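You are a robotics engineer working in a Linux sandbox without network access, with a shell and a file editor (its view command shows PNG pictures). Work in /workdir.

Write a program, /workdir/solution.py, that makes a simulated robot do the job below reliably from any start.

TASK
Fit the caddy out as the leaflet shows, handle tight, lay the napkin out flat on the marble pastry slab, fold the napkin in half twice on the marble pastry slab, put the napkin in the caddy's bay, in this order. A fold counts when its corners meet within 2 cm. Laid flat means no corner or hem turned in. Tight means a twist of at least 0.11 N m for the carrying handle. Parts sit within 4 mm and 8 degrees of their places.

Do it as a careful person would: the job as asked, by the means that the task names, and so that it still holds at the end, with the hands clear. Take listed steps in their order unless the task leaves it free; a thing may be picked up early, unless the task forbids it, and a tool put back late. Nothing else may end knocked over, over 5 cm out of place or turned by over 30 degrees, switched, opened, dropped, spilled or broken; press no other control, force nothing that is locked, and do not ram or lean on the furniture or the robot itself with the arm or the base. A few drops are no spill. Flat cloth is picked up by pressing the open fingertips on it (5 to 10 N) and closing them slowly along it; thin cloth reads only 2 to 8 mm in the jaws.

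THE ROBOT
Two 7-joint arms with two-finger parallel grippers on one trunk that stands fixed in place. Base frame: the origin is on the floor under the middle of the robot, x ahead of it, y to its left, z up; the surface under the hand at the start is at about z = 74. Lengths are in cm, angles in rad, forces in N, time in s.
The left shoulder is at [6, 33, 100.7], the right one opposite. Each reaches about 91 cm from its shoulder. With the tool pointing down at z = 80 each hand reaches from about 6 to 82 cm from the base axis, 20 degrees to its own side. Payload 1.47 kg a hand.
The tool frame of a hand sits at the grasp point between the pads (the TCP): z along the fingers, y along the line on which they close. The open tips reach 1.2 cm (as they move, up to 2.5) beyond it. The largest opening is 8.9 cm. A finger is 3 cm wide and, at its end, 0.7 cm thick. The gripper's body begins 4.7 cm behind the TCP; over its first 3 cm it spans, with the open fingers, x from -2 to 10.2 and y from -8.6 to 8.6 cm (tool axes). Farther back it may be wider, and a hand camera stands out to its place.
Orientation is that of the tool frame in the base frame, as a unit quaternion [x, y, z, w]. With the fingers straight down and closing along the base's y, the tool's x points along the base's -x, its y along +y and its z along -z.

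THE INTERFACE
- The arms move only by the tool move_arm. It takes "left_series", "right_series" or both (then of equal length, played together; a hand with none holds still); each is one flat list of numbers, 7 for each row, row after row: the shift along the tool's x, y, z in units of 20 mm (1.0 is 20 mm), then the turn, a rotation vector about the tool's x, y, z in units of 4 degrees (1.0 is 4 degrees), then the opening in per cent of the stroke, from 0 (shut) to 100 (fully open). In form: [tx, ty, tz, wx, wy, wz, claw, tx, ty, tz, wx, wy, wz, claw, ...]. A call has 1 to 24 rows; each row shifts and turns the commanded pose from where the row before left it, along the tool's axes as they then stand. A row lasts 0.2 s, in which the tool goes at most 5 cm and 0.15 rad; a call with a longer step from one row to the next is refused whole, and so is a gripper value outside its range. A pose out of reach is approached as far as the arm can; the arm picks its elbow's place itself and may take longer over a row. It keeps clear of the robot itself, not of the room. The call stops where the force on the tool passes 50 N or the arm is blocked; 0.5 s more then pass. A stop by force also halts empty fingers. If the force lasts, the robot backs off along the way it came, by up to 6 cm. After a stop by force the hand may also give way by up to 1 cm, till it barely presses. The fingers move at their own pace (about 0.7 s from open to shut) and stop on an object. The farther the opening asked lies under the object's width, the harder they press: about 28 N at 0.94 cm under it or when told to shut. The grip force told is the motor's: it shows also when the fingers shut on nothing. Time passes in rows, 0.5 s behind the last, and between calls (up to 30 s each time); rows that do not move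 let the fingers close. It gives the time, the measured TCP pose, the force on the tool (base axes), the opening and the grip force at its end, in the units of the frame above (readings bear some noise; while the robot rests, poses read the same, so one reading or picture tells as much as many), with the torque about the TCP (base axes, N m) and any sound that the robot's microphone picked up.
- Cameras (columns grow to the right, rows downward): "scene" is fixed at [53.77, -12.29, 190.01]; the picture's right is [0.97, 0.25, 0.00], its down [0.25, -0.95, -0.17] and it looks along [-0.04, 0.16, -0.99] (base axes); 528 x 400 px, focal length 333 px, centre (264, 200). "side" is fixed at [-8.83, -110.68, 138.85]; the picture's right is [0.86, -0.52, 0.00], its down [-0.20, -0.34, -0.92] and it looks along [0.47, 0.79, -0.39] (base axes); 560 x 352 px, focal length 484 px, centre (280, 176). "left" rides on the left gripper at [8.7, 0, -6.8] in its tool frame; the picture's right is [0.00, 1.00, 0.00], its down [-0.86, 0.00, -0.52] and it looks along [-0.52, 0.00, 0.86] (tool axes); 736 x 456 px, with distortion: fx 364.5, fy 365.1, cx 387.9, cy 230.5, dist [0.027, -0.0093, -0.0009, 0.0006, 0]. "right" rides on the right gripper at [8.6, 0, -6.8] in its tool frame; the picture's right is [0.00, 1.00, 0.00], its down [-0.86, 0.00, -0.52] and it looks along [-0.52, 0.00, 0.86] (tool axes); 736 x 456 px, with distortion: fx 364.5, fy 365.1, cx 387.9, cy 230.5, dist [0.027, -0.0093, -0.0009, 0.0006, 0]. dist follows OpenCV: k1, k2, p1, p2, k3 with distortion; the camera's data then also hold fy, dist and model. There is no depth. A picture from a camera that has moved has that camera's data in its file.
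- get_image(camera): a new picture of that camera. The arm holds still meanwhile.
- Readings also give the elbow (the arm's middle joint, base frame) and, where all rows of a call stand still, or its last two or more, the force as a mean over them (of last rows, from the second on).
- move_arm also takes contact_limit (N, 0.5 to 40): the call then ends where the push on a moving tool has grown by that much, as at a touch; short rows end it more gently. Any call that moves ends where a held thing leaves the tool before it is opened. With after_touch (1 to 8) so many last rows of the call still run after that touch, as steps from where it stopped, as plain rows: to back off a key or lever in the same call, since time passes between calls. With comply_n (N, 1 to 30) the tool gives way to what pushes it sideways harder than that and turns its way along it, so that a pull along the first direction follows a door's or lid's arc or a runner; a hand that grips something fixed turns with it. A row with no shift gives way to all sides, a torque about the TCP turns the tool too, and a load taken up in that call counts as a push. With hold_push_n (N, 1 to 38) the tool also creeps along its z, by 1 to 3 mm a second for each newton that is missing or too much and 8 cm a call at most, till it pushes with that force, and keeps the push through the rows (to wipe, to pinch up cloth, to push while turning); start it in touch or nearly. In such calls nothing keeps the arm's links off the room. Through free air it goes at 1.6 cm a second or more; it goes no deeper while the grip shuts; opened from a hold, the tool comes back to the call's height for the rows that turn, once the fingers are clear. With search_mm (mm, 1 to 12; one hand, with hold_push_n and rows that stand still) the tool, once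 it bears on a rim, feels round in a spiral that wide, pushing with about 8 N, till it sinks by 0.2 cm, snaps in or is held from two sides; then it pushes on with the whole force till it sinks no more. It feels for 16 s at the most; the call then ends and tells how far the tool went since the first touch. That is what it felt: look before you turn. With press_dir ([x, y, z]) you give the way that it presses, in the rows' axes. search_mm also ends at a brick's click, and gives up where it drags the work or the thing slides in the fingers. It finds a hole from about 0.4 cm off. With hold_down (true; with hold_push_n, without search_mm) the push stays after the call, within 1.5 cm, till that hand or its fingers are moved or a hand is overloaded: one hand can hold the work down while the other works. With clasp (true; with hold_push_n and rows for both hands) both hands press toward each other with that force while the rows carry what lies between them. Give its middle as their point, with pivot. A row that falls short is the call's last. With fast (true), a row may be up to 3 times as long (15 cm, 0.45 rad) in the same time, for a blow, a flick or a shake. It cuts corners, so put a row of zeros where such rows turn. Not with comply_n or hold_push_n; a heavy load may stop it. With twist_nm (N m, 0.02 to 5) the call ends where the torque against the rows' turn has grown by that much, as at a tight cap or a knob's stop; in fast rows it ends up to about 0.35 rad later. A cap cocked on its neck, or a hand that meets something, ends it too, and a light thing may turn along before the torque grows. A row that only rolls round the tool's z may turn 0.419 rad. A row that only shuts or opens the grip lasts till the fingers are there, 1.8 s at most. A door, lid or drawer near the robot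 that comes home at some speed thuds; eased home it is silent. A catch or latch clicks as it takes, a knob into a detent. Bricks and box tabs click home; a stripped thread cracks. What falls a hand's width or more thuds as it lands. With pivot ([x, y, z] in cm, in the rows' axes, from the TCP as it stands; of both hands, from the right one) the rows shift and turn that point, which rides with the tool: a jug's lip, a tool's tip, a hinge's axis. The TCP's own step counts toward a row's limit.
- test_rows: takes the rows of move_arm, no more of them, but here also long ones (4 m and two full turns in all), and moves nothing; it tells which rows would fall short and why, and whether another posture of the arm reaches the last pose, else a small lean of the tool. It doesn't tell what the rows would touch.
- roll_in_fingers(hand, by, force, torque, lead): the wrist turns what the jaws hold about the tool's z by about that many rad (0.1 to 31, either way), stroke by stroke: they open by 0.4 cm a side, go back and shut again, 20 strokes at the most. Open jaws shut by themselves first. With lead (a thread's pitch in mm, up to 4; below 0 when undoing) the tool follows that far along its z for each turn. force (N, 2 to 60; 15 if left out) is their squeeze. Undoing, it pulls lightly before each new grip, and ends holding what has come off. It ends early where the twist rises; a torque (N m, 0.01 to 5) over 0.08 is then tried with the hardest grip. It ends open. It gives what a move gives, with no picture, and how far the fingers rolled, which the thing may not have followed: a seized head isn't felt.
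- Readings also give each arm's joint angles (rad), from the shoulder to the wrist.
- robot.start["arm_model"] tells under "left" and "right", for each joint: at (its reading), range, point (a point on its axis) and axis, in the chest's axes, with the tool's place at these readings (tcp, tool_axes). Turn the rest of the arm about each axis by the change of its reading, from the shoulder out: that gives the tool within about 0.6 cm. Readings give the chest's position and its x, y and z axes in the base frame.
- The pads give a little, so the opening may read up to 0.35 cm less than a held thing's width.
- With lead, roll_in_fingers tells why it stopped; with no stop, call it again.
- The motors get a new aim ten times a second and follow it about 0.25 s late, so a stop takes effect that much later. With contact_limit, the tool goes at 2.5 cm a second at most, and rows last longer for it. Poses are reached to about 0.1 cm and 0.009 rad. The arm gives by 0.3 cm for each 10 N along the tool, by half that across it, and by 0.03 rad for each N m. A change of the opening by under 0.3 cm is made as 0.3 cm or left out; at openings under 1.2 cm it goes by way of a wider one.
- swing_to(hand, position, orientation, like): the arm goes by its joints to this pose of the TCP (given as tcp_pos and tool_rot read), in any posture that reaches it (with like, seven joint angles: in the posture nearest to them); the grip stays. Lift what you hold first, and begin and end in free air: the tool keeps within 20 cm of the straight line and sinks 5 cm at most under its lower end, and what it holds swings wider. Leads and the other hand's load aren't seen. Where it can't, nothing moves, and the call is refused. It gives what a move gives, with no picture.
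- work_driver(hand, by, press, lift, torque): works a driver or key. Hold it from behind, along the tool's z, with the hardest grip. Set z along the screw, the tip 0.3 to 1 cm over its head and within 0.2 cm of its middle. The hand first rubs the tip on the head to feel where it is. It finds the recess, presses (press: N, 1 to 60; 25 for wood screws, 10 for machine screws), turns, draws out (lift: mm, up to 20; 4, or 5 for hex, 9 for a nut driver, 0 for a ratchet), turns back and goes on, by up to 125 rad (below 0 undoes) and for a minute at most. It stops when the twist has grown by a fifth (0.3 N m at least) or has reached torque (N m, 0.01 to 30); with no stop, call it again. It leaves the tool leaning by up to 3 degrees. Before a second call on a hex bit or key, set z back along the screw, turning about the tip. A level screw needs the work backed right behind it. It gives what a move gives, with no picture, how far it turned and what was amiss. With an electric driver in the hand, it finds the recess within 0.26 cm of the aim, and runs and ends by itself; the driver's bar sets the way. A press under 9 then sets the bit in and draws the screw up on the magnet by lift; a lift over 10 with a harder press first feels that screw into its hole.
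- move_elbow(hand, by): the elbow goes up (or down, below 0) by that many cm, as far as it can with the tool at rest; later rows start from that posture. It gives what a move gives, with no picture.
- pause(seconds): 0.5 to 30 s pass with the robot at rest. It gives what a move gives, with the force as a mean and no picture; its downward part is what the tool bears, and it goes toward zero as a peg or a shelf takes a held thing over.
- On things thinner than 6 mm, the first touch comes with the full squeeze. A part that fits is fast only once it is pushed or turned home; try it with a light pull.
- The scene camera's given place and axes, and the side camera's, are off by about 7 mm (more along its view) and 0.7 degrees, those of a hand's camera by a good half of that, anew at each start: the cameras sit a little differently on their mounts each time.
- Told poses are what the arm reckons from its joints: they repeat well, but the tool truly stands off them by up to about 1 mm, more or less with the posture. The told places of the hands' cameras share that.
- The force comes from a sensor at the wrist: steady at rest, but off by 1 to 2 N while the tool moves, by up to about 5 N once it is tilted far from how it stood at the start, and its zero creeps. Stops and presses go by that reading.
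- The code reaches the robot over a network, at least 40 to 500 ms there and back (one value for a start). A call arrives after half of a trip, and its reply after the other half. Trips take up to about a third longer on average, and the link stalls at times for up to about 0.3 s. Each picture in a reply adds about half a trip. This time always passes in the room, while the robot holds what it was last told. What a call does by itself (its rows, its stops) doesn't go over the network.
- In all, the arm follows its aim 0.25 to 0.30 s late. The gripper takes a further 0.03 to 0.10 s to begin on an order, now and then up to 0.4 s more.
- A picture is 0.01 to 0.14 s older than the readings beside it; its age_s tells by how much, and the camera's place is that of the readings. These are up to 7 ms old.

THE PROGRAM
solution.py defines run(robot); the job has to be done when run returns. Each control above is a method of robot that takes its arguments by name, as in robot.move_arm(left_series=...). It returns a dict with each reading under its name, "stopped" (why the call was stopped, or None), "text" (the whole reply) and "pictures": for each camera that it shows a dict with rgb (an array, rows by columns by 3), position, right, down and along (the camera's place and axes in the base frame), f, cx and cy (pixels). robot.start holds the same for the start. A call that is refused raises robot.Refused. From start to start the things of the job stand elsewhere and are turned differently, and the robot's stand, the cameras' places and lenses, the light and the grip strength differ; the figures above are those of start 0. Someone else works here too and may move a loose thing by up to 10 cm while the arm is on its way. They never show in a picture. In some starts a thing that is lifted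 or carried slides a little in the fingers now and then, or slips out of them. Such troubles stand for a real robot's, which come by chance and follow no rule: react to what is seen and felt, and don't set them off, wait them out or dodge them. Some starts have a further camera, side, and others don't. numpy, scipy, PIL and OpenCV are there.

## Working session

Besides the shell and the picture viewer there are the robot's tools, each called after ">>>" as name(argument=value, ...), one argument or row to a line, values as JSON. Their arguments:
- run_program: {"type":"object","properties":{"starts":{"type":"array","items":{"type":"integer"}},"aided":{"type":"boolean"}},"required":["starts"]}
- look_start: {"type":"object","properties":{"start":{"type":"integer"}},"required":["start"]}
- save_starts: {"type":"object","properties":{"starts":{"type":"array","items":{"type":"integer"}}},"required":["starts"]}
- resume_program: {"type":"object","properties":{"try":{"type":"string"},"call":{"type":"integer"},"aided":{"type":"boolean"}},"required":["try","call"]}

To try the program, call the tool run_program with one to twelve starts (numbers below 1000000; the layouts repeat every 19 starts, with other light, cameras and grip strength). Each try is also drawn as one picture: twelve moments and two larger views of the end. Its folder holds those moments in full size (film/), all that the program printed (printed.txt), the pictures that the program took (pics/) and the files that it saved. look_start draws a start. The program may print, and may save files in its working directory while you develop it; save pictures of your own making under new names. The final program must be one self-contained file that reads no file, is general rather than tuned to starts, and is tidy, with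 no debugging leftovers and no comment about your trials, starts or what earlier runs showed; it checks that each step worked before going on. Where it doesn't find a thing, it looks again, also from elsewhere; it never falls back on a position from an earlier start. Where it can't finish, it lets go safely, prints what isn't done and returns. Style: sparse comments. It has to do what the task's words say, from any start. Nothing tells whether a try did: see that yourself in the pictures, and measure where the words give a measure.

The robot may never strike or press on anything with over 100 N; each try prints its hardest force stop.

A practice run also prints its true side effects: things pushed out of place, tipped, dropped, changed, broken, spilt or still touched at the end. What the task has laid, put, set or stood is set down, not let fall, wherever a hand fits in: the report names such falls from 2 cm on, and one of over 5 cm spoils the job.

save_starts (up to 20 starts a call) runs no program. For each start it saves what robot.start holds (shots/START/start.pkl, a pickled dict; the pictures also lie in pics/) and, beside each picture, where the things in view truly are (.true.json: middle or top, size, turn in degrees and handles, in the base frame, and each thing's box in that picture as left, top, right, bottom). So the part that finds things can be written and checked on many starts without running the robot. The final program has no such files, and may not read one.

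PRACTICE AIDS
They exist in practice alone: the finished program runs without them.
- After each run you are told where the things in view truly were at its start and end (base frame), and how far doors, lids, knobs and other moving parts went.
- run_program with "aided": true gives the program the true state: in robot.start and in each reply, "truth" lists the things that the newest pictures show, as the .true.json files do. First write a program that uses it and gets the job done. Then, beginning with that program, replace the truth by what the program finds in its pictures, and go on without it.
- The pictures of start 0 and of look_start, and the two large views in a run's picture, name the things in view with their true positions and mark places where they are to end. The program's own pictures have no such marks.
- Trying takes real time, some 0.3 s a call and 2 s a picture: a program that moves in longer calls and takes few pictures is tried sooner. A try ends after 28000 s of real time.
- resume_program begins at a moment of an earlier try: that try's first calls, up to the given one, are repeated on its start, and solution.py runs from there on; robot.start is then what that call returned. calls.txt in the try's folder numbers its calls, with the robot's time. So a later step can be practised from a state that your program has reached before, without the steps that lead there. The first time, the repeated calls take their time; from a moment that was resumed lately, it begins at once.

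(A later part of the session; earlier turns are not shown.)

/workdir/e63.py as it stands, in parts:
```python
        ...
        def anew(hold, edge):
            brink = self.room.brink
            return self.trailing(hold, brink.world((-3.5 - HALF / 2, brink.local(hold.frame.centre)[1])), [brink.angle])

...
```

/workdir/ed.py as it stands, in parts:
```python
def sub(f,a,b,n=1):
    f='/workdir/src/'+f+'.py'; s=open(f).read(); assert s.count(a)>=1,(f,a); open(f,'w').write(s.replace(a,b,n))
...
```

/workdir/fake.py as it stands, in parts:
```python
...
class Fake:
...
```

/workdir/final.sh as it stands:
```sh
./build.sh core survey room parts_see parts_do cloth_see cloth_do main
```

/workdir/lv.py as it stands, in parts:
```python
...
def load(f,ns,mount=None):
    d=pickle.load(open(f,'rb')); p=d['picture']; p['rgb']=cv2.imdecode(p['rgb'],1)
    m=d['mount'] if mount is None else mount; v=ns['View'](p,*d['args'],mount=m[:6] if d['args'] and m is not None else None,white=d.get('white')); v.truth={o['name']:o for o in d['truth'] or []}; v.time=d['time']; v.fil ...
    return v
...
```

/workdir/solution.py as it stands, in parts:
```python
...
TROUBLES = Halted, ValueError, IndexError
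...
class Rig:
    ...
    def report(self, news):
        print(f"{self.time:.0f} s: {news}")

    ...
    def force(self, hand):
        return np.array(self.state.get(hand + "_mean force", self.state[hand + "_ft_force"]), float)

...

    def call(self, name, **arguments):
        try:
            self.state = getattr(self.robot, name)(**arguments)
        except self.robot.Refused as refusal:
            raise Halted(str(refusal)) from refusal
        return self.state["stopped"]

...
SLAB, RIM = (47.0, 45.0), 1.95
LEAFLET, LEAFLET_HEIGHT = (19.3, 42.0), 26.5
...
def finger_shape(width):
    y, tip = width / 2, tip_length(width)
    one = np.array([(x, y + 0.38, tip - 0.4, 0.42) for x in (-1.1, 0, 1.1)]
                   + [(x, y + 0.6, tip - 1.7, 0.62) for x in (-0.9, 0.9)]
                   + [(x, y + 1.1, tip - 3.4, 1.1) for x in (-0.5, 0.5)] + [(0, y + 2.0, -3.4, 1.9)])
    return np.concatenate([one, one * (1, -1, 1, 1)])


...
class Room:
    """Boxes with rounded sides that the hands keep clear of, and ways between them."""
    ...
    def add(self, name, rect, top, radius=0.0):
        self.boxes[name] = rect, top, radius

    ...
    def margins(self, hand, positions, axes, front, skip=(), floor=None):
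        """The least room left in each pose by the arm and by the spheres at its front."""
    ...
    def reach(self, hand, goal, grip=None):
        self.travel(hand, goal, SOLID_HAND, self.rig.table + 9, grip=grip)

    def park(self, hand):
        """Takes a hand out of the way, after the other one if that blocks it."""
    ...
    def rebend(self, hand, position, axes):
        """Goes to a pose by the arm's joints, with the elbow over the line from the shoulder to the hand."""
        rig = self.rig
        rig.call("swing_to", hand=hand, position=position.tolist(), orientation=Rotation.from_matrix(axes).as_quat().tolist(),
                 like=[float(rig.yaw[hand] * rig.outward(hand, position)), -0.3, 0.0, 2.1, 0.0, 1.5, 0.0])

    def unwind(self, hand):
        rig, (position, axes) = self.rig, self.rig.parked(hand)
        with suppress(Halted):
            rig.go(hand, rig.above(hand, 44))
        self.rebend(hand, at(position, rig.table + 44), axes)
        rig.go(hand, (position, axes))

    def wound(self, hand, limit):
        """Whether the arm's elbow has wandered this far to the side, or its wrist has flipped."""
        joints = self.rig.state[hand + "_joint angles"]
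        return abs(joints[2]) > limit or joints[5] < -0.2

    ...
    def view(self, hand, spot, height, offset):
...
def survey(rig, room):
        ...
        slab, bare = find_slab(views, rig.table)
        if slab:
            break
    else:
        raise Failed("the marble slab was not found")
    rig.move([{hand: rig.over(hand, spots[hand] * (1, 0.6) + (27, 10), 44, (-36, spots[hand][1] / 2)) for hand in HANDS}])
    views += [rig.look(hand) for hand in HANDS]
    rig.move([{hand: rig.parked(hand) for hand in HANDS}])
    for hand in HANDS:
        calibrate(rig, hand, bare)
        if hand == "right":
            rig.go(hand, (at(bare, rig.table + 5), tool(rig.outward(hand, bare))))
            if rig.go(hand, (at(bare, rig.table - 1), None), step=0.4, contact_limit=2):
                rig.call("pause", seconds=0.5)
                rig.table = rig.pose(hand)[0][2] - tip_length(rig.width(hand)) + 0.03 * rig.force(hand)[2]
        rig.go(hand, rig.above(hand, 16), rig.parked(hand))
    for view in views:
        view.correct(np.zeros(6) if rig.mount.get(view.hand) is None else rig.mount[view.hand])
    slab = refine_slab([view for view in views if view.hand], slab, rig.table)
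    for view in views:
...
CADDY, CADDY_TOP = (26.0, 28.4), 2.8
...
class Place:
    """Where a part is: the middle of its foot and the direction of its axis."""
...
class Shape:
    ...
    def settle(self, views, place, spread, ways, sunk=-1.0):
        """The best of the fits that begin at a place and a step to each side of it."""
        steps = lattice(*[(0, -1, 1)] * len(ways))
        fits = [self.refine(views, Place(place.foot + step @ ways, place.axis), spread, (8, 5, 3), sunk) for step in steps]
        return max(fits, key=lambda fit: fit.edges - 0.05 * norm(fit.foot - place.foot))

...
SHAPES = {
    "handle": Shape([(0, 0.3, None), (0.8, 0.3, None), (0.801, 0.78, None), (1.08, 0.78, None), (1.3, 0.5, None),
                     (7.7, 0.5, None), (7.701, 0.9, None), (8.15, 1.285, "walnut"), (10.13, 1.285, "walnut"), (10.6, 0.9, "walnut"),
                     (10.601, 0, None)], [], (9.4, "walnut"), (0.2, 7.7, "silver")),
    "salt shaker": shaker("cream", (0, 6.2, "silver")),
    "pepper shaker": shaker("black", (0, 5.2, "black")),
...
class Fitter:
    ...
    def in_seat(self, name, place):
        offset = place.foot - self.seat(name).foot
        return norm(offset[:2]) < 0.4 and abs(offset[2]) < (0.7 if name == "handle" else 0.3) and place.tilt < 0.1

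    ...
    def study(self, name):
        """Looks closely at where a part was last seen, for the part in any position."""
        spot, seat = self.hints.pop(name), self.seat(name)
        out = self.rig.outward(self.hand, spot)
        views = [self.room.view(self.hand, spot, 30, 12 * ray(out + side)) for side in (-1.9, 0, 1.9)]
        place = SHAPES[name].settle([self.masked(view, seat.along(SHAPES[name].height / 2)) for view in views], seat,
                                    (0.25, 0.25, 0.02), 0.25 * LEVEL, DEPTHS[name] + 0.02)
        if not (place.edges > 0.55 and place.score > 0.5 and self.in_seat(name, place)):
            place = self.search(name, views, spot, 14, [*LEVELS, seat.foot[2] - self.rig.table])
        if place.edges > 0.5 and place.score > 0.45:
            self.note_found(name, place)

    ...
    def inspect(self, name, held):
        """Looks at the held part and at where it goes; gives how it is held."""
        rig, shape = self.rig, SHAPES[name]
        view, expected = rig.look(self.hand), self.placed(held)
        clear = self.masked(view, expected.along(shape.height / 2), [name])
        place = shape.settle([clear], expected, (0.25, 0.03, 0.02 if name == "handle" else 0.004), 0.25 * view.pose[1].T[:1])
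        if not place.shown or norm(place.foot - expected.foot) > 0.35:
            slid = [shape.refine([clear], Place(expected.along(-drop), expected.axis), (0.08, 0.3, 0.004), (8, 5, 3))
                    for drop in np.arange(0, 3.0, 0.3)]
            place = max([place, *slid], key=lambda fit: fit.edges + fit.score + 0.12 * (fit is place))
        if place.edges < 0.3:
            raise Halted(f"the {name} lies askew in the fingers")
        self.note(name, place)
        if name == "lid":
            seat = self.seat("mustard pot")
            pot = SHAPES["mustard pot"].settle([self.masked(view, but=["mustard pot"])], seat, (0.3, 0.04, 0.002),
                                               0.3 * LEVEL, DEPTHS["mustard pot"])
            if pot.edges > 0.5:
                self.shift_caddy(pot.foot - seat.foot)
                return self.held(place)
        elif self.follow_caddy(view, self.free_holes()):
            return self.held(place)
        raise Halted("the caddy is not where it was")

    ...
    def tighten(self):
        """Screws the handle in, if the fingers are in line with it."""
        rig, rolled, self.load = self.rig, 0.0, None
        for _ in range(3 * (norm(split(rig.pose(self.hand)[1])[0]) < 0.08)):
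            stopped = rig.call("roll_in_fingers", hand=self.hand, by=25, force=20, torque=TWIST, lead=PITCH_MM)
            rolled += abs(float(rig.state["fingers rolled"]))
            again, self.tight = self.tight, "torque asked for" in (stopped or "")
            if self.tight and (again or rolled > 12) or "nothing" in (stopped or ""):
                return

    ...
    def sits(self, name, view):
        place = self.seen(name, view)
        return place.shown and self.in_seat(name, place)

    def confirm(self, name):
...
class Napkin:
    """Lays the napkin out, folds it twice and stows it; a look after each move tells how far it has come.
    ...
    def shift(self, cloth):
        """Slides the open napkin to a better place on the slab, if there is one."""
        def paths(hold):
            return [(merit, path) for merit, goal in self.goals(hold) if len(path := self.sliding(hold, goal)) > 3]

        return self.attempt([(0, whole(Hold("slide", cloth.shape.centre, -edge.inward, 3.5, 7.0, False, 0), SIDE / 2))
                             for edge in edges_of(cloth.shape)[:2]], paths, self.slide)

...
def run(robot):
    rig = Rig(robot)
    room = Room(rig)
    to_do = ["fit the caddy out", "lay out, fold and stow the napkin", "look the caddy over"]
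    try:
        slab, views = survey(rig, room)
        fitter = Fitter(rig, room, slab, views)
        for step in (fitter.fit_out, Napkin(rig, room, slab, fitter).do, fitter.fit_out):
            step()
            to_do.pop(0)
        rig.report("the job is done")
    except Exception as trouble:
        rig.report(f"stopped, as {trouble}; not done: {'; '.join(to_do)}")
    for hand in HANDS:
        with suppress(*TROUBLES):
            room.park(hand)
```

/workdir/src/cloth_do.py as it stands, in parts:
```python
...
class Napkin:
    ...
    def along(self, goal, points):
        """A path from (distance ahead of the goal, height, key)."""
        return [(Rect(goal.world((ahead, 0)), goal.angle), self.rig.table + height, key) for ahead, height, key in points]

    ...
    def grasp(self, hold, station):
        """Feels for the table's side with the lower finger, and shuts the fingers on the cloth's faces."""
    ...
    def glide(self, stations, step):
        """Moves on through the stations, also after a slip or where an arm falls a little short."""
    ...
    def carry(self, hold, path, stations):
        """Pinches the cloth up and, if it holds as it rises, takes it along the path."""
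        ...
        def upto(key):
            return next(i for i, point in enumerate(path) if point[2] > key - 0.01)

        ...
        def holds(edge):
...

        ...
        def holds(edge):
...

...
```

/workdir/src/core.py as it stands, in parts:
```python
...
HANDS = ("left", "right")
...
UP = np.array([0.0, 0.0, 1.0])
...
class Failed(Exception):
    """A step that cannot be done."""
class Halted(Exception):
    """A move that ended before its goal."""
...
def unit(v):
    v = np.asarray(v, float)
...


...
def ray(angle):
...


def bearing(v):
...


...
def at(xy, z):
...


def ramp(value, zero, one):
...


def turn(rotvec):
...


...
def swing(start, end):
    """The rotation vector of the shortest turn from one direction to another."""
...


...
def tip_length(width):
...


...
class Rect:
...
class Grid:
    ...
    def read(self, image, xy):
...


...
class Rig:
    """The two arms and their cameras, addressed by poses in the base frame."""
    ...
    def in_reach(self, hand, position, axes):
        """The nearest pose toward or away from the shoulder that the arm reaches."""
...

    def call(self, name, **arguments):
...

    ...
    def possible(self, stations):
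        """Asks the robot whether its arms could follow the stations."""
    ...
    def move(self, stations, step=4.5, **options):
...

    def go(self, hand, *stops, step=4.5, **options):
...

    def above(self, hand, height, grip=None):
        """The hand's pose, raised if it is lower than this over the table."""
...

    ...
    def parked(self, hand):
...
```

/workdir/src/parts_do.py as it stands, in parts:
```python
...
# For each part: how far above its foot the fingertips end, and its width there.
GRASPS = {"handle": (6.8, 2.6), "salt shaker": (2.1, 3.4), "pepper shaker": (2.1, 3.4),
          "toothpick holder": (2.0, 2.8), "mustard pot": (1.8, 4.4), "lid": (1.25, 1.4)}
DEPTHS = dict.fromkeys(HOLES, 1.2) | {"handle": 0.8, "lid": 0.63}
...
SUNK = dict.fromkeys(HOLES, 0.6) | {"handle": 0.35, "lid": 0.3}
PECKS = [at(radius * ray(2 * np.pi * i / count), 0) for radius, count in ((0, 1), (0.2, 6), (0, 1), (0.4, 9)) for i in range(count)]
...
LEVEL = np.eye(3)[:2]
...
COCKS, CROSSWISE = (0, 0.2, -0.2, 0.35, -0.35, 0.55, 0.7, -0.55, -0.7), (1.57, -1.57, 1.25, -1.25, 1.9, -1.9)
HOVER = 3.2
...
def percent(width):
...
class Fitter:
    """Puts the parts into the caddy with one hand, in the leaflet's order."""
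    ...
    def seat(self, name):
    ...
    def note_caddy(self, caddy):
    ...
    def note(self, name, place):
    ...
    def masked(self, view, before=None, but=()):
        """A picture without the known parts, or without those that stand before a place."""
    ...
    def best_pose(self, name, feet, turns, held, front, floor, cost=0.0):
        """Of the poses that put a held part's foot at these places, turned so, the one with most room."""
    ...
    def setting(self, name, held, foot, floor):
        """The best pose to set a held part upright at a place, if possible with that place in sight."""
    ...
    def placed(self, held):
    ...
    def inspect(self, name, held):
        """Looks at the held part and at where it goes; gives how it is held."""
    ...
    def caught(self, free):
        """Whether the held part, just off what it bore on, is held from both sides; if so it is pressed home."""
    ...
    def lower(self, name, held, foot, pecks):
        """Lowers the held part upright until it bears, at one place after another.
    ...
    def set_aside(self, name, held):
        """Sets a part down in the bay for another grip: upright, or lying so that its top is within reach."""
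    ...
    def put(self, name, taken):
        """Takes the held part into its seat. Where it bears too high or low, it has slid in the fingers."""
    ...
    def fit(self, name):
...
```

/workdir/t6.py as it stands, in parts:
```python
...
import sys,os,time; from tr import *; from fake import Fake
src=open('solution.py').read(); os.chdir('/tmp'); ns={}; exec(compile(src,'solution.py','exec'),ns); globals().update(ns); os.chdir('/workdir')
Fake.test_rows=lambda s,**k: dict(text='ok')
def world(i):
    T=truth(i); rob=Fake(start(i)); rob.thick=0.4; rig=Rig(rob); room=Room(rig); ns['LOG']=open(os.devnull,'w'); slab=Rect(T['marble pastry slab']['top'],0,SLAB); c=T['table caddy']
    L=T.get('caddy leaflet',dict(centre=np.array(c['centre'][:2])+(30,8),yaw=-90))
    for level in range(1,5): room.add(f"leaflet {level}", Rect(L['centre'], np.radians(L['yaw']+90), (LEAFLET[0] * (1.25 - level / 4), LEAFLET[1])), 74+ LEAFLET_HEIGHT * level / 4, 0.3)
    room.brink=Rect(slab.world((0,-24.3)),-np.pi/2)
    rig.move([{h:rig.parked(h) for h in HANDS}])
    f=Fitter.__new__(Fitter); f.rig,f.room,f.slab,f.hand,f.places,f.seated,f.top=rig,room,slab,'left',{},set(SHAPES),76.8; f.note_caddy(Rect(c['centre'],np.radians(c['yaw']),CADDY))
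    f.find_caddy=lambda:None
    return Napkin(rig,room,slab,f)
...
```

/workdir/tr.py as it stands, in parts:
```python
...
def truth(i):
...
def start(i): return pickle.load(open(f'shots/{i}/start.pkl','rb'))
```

```bash
cd /workdir; cp src/parts_do.py src/parts_do_067.py; cp src/cloth_do.py src/cloth_do_067.py; python - <<'E'
from ed import sub, between
P='parts_do'
sub(P,'''        self.load, self.tight = None, False
''','''        self.load, self.tight, self.span, self.bumps = None, False, 0.0, 0
''')
sub(P,'''        return self.best_pose(name, foot, turns, held, finger_shape(GRASPS[name][1] + 0.9), floor, 0.6 * ramp(sight, 1, 0))
''','''        fingers = np.concatenate([finger_shape(GRASPS[name][1] + gap) for gap in (0, 0.9)])
        return self.best_pose(name, foot, turns, held, fingers, floor, 0.6 * ramp(sight, 1, 0))
''')
sub(P,'''        """The best way to take a part, as (merit, room left, pose, opening)."""
        height, width = GRASPS[name]
        lowest = min(place.foot[2], place.along(SHAPES[name].height)[2]) - SHAPES[name].radius * math.sin(place.tilt)
        spins = bearing(place.axis) + np.radians(np.arange(0, 360, 10))
        turns, options = turn(swing(UP, place.axis)) @ turn(np.outer(spins, UP)), []
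''','''        """The best way to take a part by its sides, as (merit, room left, pose, width, opening)."""
        (height, width), turns, options = GRASPS[name], place.spins(), []
''')
sub(P,'''                options.append((*self.best_pose(name, place.foot, turns, held, finger_shape(width + gap), lowest,
                                                cost + 0.5 * (gap < 1.5)), width + gap))
        return max(options, key=lambda option: option[0])
''','''                options.append((*self.best_pose(name, place.foot, turns, held, finger_shape(width + gap),
                                                SHAPES[name].lowest(place), cost + 0.5 * (gap < 1.5)), width, width + gap))
        return max(options, key=lambda option: option[0])

    def grasp_ends(self, name, place):
        """The best way to take a lying part by its two ends, to get it away from what it lies against."""
        length, turns, options = SHAPES[name].height, place.spins(), []
        for side, aside in itertools.product((1, -1), (0, 0.8, -0.8)):
            frame = turn(np.array([side * np.pi / 2, 0, 0]))
            held = (aside, 0, tip_length(length) - 0.7) - frame @ UP * length / 2, frame
            cost = 3 * ((turns @ frame[2])[:, 2] + 1) + 0.5 * abs(aside)
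            options.append((*self.best_pose(name, place.foot, turns, held, finger_shape(length + 1.8),
                                            SHAPES[name].lowest(place), cost), length, length + 1.8))
        return max(options, key=lambda option: option[0])

    def way_to_take(self, name, place):
        """The grasp with most room; after a bump, the next one."""
        ways = [self.grasp(name, place, COCKS)]
        if place.tilt > 1 and (ways[0][1] < 0.1 or self.bumps):
            ways.append(self.grasp(name, place, CROSSWISE))
            if name not in ("handle", "lid"):
                ways.append(self.grasp_ends(name, place))
        if not (ways := sorted((way for way in ways if way[1] > -0.7), key=lambda way: -way[1])):
            raise Failed(f"there is no room to take the {name}")
        return ways[self.bumps % len(ways)][2:]
''')
sub(P,'''        ways = [self.grasp(name, before, COCKS)]
        if ways[0][1] < 0.1 and before.tilt > 1:
            ways.append(self.grasp(name, before, CROSSWISE))
        _, margin, (position, axes), opening = max(ways, key=lambda way: way[1])
        if margin < -0.7:
            raise Failed(f"there is no room to take the {name}")
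''','''        (position, axes), self.span, opening = self.way_to_take(name, before)
''')
sub(P,'''        if rig.go(hand, (position, axes), step=0.6, contact_limit=4) and rig.pose(hand)[0][2] > position[2] + 0.6:
            raise Halted("the fingers met something")
        rig.go(hand, (None, None, 0))
        self.check_hold(name)
        return place
''','''        self.bumps += 1
        touched = rig.go(hand, (position, axes), step=0.6, contact_limit=4)
        if touched and rig.pose(hand)[0][2] > position[2] + (1.1 if place.tilt > 1 else 0.6):
            raise Halted("the fingers met something")
        rig.go(hand, (None, None, 0))
        self.check_hold(name)
        self.bumps = 0
        return place
''')
sub(P,'''    def holds(self, name):
        return abs(self.rig.width(self.hand) - GRASPS[name][1] + 0.05) < 0.4

    def check_hold(self, name):
        if not self.holds(name):
''','''    def holds(self):
        return abs(self.rig.width(self.hand) - self.span + 0.05) < 0.4

    def check_hold(self, name):
        if not self.holds():
''')
sub(P,"front = np.concatenate([finger_shape(GRASPS[name][1]), load])","front = np.concatenate([finger_shape(self.span), load])")
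sub(P,'''    def caught(self, free):
''','''    def caught(self, name, free):
''')
sub(P,'''        if caught := min(-pushes[0], pushes[1]) > 1.2:
''','''        if caught := min(-pushes[0], pushes[1]) > 1.2 or name == "handle" and pushes[1] - pushes[0] > 2.0:
''')
sub(P,'''    def lower(self, name, held, foot, pecks):
        """Lowers the held part upright until it bears, at one place after another.

        Gives None once it has sunk in, else how far over its seat it seems to bear.
        """
''','''    def lower(self, name, held, foot, pecks, slid=0.0):
        """Lowers the held part upright until it bears, at one place after another.

        slid is how far it is thought to have slid in the fingers, which it can only do downward.
        Gives None once it has sunk in, else how far over its seat it seems to bear.
        """
''')
sub(P,'''            if abs(height) < 0.25 or height < np.median(heights) - SUNK[name]:
                return None
            if (len(heights) == 1 or abs(height - DEPTHS[name]) > 0.12) and self.caught(free):
                return None
''','''            rim = max(DEPTHS[name] - slid, max(heights) if name == "handle" else np.median(heights))
            if abs(height) < 0.25 or height < rim - SUNK[name]:
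                return None
            if ((len(heights) == 1 or abs(height - DEPTHS[name]) > 0.12) and self.caught(name, free)
                    and self.placed(held).foot[2] - foot[2] < height + 0.2):
                return None
''')
sub(P,'''                                            finger_shape(GRASPS[name][1] + 0.9), spot[2])''','''                                            finger_shape(self.span + 0.9), spot[2])''')
sub(P,'''    def put(self, name, taken):
        """Takes the held part into its seat. Where it bears too high or low, it has slid in the fingers."""
        rig, hand, held, axis = self.rig, self.hand, taken, taken[1][:, 2]
        _, margin, pose = self.setting(name, held, self.seat(name).foot, self.top)
        if margin < 0.1 or abs(axis[2]) < 0.55:
            self.set_aside(name, held)
        for pecks in (PECKS[:1], PECKS[:8], PECKS):
            self.carry(name, held, (self.seat(name).along(DEPTHS[name] + HOVER) - pose[1] @ held[0], pose[1]))
            held = self.inspect(name, held)
            if (height := self.lower(name, held, self.seat(name).foot, pecks)) is None:
''','''    def put(self, name, source):
        """Takes the held part into its seat. Where it bears too high or low, it has slid in the fingers."""
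        rig, hand = self.rig, self.hand
        held = taken = self.held(source)
        axis, self.load = taken[1][:, 2], (held, rig.pose(hand)[1], source)
        _, margin, pose = self.setting(name, held, self.seat(name).foot, self.top)
        if margin < 0.1 or abs(axis[2]) < 0.55 or source.tilt > 1 and name != "handle":
            self.set_aside(name, held)
        for pecks in (PECKS[:1], PECKS[:8], PECKS):
            self.carry(name, held, (self.seat(name).along(DEPTHS[name] + HOVER) - pose[1] @ held[0], pose[1]))
            held = self.inspect(name, held)
            self.load = held, *self.load[1:]
            if (height := self.lower(name, held, self.seat(name).foot, pecks, (taken[0] - held[0]) @ axis)) is None:
''')
sub(P,'''        if self.load and self.holds(name):
            held, (position, axes), place = self.load
            if self.room.wound(hand, 2.5):
                self.room.unwind(hand)
            self.carry(name, held, (position + 2.0 * UP, axes))
            rig.go(hand, (position - 0.5 * UP,), step=0.2, contact_limit=3)
''','''        if self.load and self.holds():
            held, axes, place = self.load
            position = place.foot - axes @ held[0]
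            if self.room.wound(hand, 2.5):
                self.room.unwind(hand)
            self.carry(name, held, (position + 2.5 * UP, axes))
            if name == "handle" and place.tilt < 0.1:
                self.lower(name, held, place.foot, PECKS)
            else:
                rig.go(hand, (position - 1.5 * UP,), step=0.2, contact_limit=3)
''')
sub(P,'''            self.load = self.held(place), rig.pose(hand), place
            self.put(name, self.load[0])
''','''            self.put(name, place)
''')
sub(P,'''    def fit(self, name):
        rig, hand = self.rig, self.hand
''','''    def fit(self, name):
''')
sub(P,'''        place = SHAPES[name].settle([self.masked(view, seat.along(SHAPES[name].height / 2), [name, "mustard pot"])],
                                    seat, (0.25, 0.25, 0.02), 0.25 * LEVEL, DEPTHS[name] + 0.02)
        return place
''','''        return SHAPES[name].settle([self.masked(view, seat.along(SHAPES[name].height / 2), [name, "mustard pot"])],
                                   seat, (0.25, 0.25, 0.02), 0.25 * LEVEL, DEPTHS[name] + 0.02)
''')
sub(P,"for again in range(10):","for again in range(14):")
S='parts_see'
sub(S,'''        return self.foot + height * self.axis
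''','''        return self.foot + height * self.axis

    def spins(self):
        """Frames with their z on the part's axis, all round it."""
        return turn(swing(UP, self.axis)) @ turn(np.outer(bearing(self.axis) + np.radians(np.arange(0, 360, 10)), UP))
''')
sub(S,'''    def hulls(self, place, grow=0.15):
''','''    def lowest(self, place):
        return place.foot[2] + (self.profile @ (place.axis[2], -math.sin(place.tilt))).min()

    def hulls(self, place, grow=0.15):
''')
C='cloth_do'
sub(C,'''        hung, frame = upto(4 if hold.kind == "stow" else 1), path[-1][0]
        if hold.kind == "stow":
            (hand,) = stations[0]
            self.glide(stations[:1], step)
            if not self.rig.possible(stations):
                with suppress(Halted):
                    self.room.rebend(hand, *self.rig.pose(hand))
        self.glide(stations[:hung + 1], step)
''','''        hung, frame = upto(1), path[-1][0]
        if hold.kind == "stow":
            self.trail(stations, upto(3), step)
            return frame
        self.glide(stations[:hung + 1], step)
''')
sub(C,'''        step = {"stow": 2.0, "half": 2.5}.get(hold.kind, step)
        if hold.kind == "half":
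''','''        if hold.kind == "half":
            step = 2.5
''')
sub(C,'''    def deliver(self, hold, path, stations, step):
''','''    def trail(self, stations, over, step):
        """Takes the hanging packet to the bay and trails it in; an arm that cannot follow is bent anew."""
        def descend(first):
            self.glide(stations[first:over + 2], step)
            rig.call("pause", seconds=1.0)
            self.glide(stations[over + 2:], 2.0)

        rig, (hand,) = self.rig, stations[0]
        self.glide(stations[:1], step)
        if not rig.possible(stations):
            with suppress(Halted):
                self.room.rebend(hand, *rig.pose(hand))
        try:
            descend(0)
        except Short:
            with suppress(Short):
                rig.go(hand, rig.above(hand, 30), step=step)
            position, axes = stations[over][hand]
            self.room.rebend(hand, *rig.in_reach(hand, at(position, rig.table + 34), axes))
            descend(over)

    def deliver(self, hold, path, stations, step):
''')
sub(C,"PATIENCE = 2250","PATIENCE = 4500")
E
./final.sh; python lint.py | tail -5; sed -n '/def deliver/,/return frame$/p' src/cloth_do.py | head -5; grep -n "def turn" -A3 src/core.py; timeout 100 python t6.py 6 2>&1 | tail -3 | cut -c1-400
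cat > t8.py <<'E'
import sys,os,time; from tr import *; from fake import Fake
src=open('solution.py').read(); ns={}; exec(compile(src,'solution.py','exec'),ns); globals().update(ns)
np.set_printoptions(precision=2,suppress=True)
for i,n,c,yaw,tl in ((12,'salt shaker',(60.2,46.1,75.7),-76,0),(17,'handle',(36.1,22.8,76.7),20,0.05),(6,'pepper shaker',(26.6,52.4,75.7),94,0),(16,'pepper shaker',(28.5,28.5,76.7),72,0)):
    T=truth(i); rob=Fake(start(i)); rig=Rig(rob); room=Room(rig); slab=Rect(T['marble pastry slab']['top'],0,SLAB); L=T.get('caddy leaflet')
    for level in range(1,5): room.add(f"leaflet {level}", Rect(L['centre'], np.radians(L['yaw']+90), (LEAFLET[0] * (1.25 - level / 4), LEAFLET[1])), 74+ LEAFLET_HEIGHT * level / 4, 0.3)
    rig.move([{h:rig.parked(h) for h in HANDS}])
    f=Fitter.__new__(Fitter); f.rig,f.room,f.slab,f.hand,f.places,f.seated,f.top,f.bumps,f.hints=rig,room,slab,'left',{},set(),76.8,0,{}; cd=T['table caddy']; f.note_caddy(Rect(cd['centre'],np.radians(cd['yaw']),CADDY))
    for m in list(SHAPES)[:list(SHAPES).index(n)]: f.seated.add(m); f.note(m,f.seat(m))
    ax=unit(at(ray(np.radians(yaw)),tl)); p=Place(np.array(c)-ax*SHAPES[n].height/2,ax); f.note(n,p)
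    for b in range(3):
        f.bumps=b; pose,f.span,op=f.way_to_take(n,p); m=room.margins('left',pose[0][None],pose[1][None],finger_shape(op),[n],SHAPES[n].lowest(p))[0]
        room.reach('left',(pose[0]+6*UP,pose[1]),grip=percent(op)); rob.thick=f.span; rig.go('left',(*pose,0)); f.note(n,p)
        try:
            if n!='handle': f.put(n,p)
            r=''
        except Halted as e: r=str(e)+' %s %s'%(f.places[n].foot,f.places[n].axis)
        rob.thick=0
        print(i,n,b,'m%.2f'%m,pose[0],'z',pose[1][:,2],'y',pose[1][:,1],f.span,r); f.note(n,p)
E
timeout 200 python t8.py
```

```text
unused local unfold hem
unused local lambda hold
attrs never read {'z'}
attrs never set {'append'}
long lines 6 146
    def deliver(self, hold, path, stations, step):
        """Follows the rest of a path; gives the frame at which the hold ends."""
        def upto(key):
            return next(i for i, point in enumerate(path) if point[2] > key - 0.01)

78:def turn(rotvec):
79-    return Rotation.from_rotvec(rotvec).as_matrix()
80-
81-
6 caddy -86 chord rl -139>-180 m6.0 l0.12/0.27/0.10 2s | hem rl -84>-90 m6.8 l0.12/0.07/0.12 2s | srl | [-3.5  2.5] | half rl -90>-180 m3.0 l0.12/0.00/0.00 0s | srl | [ 2. -2.] | slide r 0>0 m7.0 l0.01/0.01/0.01 0s | fold r -90>90 m3.6 l1.20/0.17/0.60 0s | touch r 135>135 m7.0 l0.00/0.00/0.00 0s | slide r 0>0 m7.0 l0.01/0.01/0.01 0s | stow r -90>94 m5.0 l1.20/0.00/0.26 0s | [-8.3 52.5] | touch r -
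12 salt shaker 0 m-0.25 [58.8  45.75 75.37] z [ 0.91  0.23 -0.34] y [ 0.24 -0.97  0.  ] 6.6 the salt shaker needs another grip [40.89 23.53 75.78] [-0.94 -0.34  0.  ]
12 salt shaker 1 m-0.25 [58.8  45.75 75.37] z [ 0.91  0.23 -0.34] y [ 0.24 -0.97  0.  ] 6.6 the salt shaker needs another grip [40.89 23.53 75.78] [-0.94 -0.34  0.  ]
12 salt shaker 2 m-0.25 [58.8  45.75 75.37] z [ 0.91  0.23 -0.34] y [ 0.24 -0.97  0.  ] 6.6 the salt shaker needs another grip [40.89 23.53 75.78] [-0.94 -0.34  0.  ]
Traceback (most recent call last):
  File "/workdir/t8.py", line 6, in <module>
    for level in range(1,5): room.add(f"leaflet {level}", Rect(L['centre'], np.radians(L['yaw']+90), (LEAFLET[0] * (1.25 - level / 4), LEAFLET[1])), 74+ LEAFLET_HEIGHT * level / 4, 0.3)
                                                               ~^^^^^^^^^^
TypeError: 'NoneType' object is not subscriptable
```

```bash
cd /workdir; sed -i "s/L=T.get('caddy leaflet')/L=T.get('caddy leaflet') or dict(centre=(74,31),yaw=-104)/" t8.py; timeout 100 python t8.py; cp solution.py sol_B.py
cat > mkparts.py <<'E'
import sys
s=open('sol_B.py').read()
def rep(a,b):
    global s
    assert s.count(a)==1,a
    s=s.replace(a,b)
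rep("(fitter.fit_out, Napkin(rig, room, slab, fitter).do, fitter.fit_out)","(fitter.fit_out,)")
rep('rig.report("the job is done")','rig.report("parts done (parts-only trial)")')
rep('''    def call(self, name, **arguments):
''','''    def call(self, name, **arguments):
        if self.time > %s:
            raise Failed("trial time is up")
'''%sys.argv[1])
rep("    for hand in HANDS:\n        with suppress(*TROUBLES):\n            room.park(hand)\n","")
rep("            rim = max(DEPTHS","            dbg(rig, 'peck', name, shift[:2], height, slid, rig.force(hand))\n            rim = max(DEPTHS")
rep("        if caught := min(","        dbg(rig, 'caught', pushes)\n        if caught := min(")
rep("        self.bumps += 1\n","        self.bumps += 1\n        dbg(rig, 'take', name, place.foot, place.axis, place.edges, position, axes[:, 2], axes[:, 1], self.span)\n")
rep("        if place.edges < 0.3:\n","        dbg(rig, 'held', name, view.pose[1].T @ (place.foot - expected.foot), place.edges)\n        if place.edges < 0.3:\n")
rep("            again, self.tight = ","            dbg(rig, 'roll', rolled, stopped or '')\n            again, self.tight = ")
rep("        return place.shown and self.in_seat(name, place)\n","        dbg(self.rig, 'sits', name, place.foot - self.seat(name).foot, place.tilt, place.edges, place.score)\n        return place.shown and self.in_seat(name, place)\n")
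rep("        if place.edges > 0.5 and place.score > 0.45:\n","        dbg(self.rig, 'studied', name, place.foot, place.axis, place.edges, place.score)\n        if place.edges > 0.5 and place.score > 0.45:\n")
s+='''

def dbg(rig, *items):
    with open("log.txt", "a") as f:
        print("%.0f" % rig.time, *[x if isinstance(x, str) else np.round(x, 2).tolist() for x in items], file=f)
'''
open('solution.py','w').write(s)
E
python mkparts.py 460 && python -c "import ast;ast.parse(open('solution.py').read())"; grep -n "^class Failed" -A2 solution.py
```

```text
12 salt shaker 0 m-0.25 [58.8  45.75 75.37] z [ 0.91  0.23 -0.34] y [ 0.24 -0.97  0.  ] 6.6 the salt shaker needs another grip [40.89 23.53 75.78] [-0.94 -0.34  0.  ]
12 salt shaker 1 m-0.25 [58.8  45.75 75.37] z [ 0.91  0.23 -0.34] y [ 0.24 -0.97  0.  ] 6.6 the salt shaker needs another grip [40.89 23.53 75.78] [-0.94 -0.34  0.  ]
12 salt shaker 2 m-0.25 [58.8  45.75 75.37] z [ 0.91  0.23 -0.34] y [ 0.24 -0.97  0.  ] 6.6 the salt shaker needs another grip [40.89 23.53 75.78] [-0.94 -0.34  0.  ]
17 handle 0 m0.63 [40.17 24.28 78.21] z [-0.78 -0.28 -0.56] y [-0.34  0.94 -0.  ] 2.6 
17 handle 1 m0.63 [40.17 24.28 78.21] z [-0.78 -0.28 -0.56] y [-0.34  0.94 -0.  ] 2.6 
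17 handle 2 m1.10 [38.83 23.79 78.68] z [ 0.05  0.02 -1.  ] y [-0.34  0.94 -0.  ] 2.6 
6 pepper shaker 0 m0.83 [26.49 54.01 76.54] z [ 0.07 -0.94 -0.34] y [-1.   -0.07 -0.  ] 3.4 the pepper shaker needs another grip [36.66 20.3  74.1 ] [0. 0. 1.]
6 pepper shaker 1 m1.40 [26.58 52.7  77.29] z [ 0. -0. -1.] y [-1.   -0.07 -0.  ] 3.4 the pepper shaker needs another grip [34.13 18.18 75.78] [0.77 0.64 0.  ]
6 pepper shaker 2 m0.83 [26.49 54.01 76.54] z [ 0.07 -0.94 -0.34] y [-1.   -0.07 -0.  ] 3.4 the pepper shaker needs another grip [36.66 20.3  74.1 ] [0. 0. 1.]
16 pepper shaker 0 m0.83 [29.   30.03 77.54] z [-0.29 -0.89 -0.34] y [-0.95  0.31 -0.  ] 3.4 the pepper shaker needs another grip [37.59  8.95 74.1 ] [0. 0. 1.]
16 pepper shaker 1 m1.40 [28.59 28.79 78.29] z [-0. -0. -1.] y [-0.95  0.31 -0.  ] 3.4 the pepper shaker needs another grip [35.06  6.83 75.78] [0.77 0.64 0.  ]
16 pepper shaker 2 m0.83 [29.   30.03 77.54] z [-0.29 -0.89 -0.34] y [-0.95  0.31 -0.  ] 3.4 the pepper shaker needs another grip [37.59  8.95 74.1 ] [0. 0. 1.]
22:class Failed(Exception):
23-    """A step that cannot be done."""
24-
```

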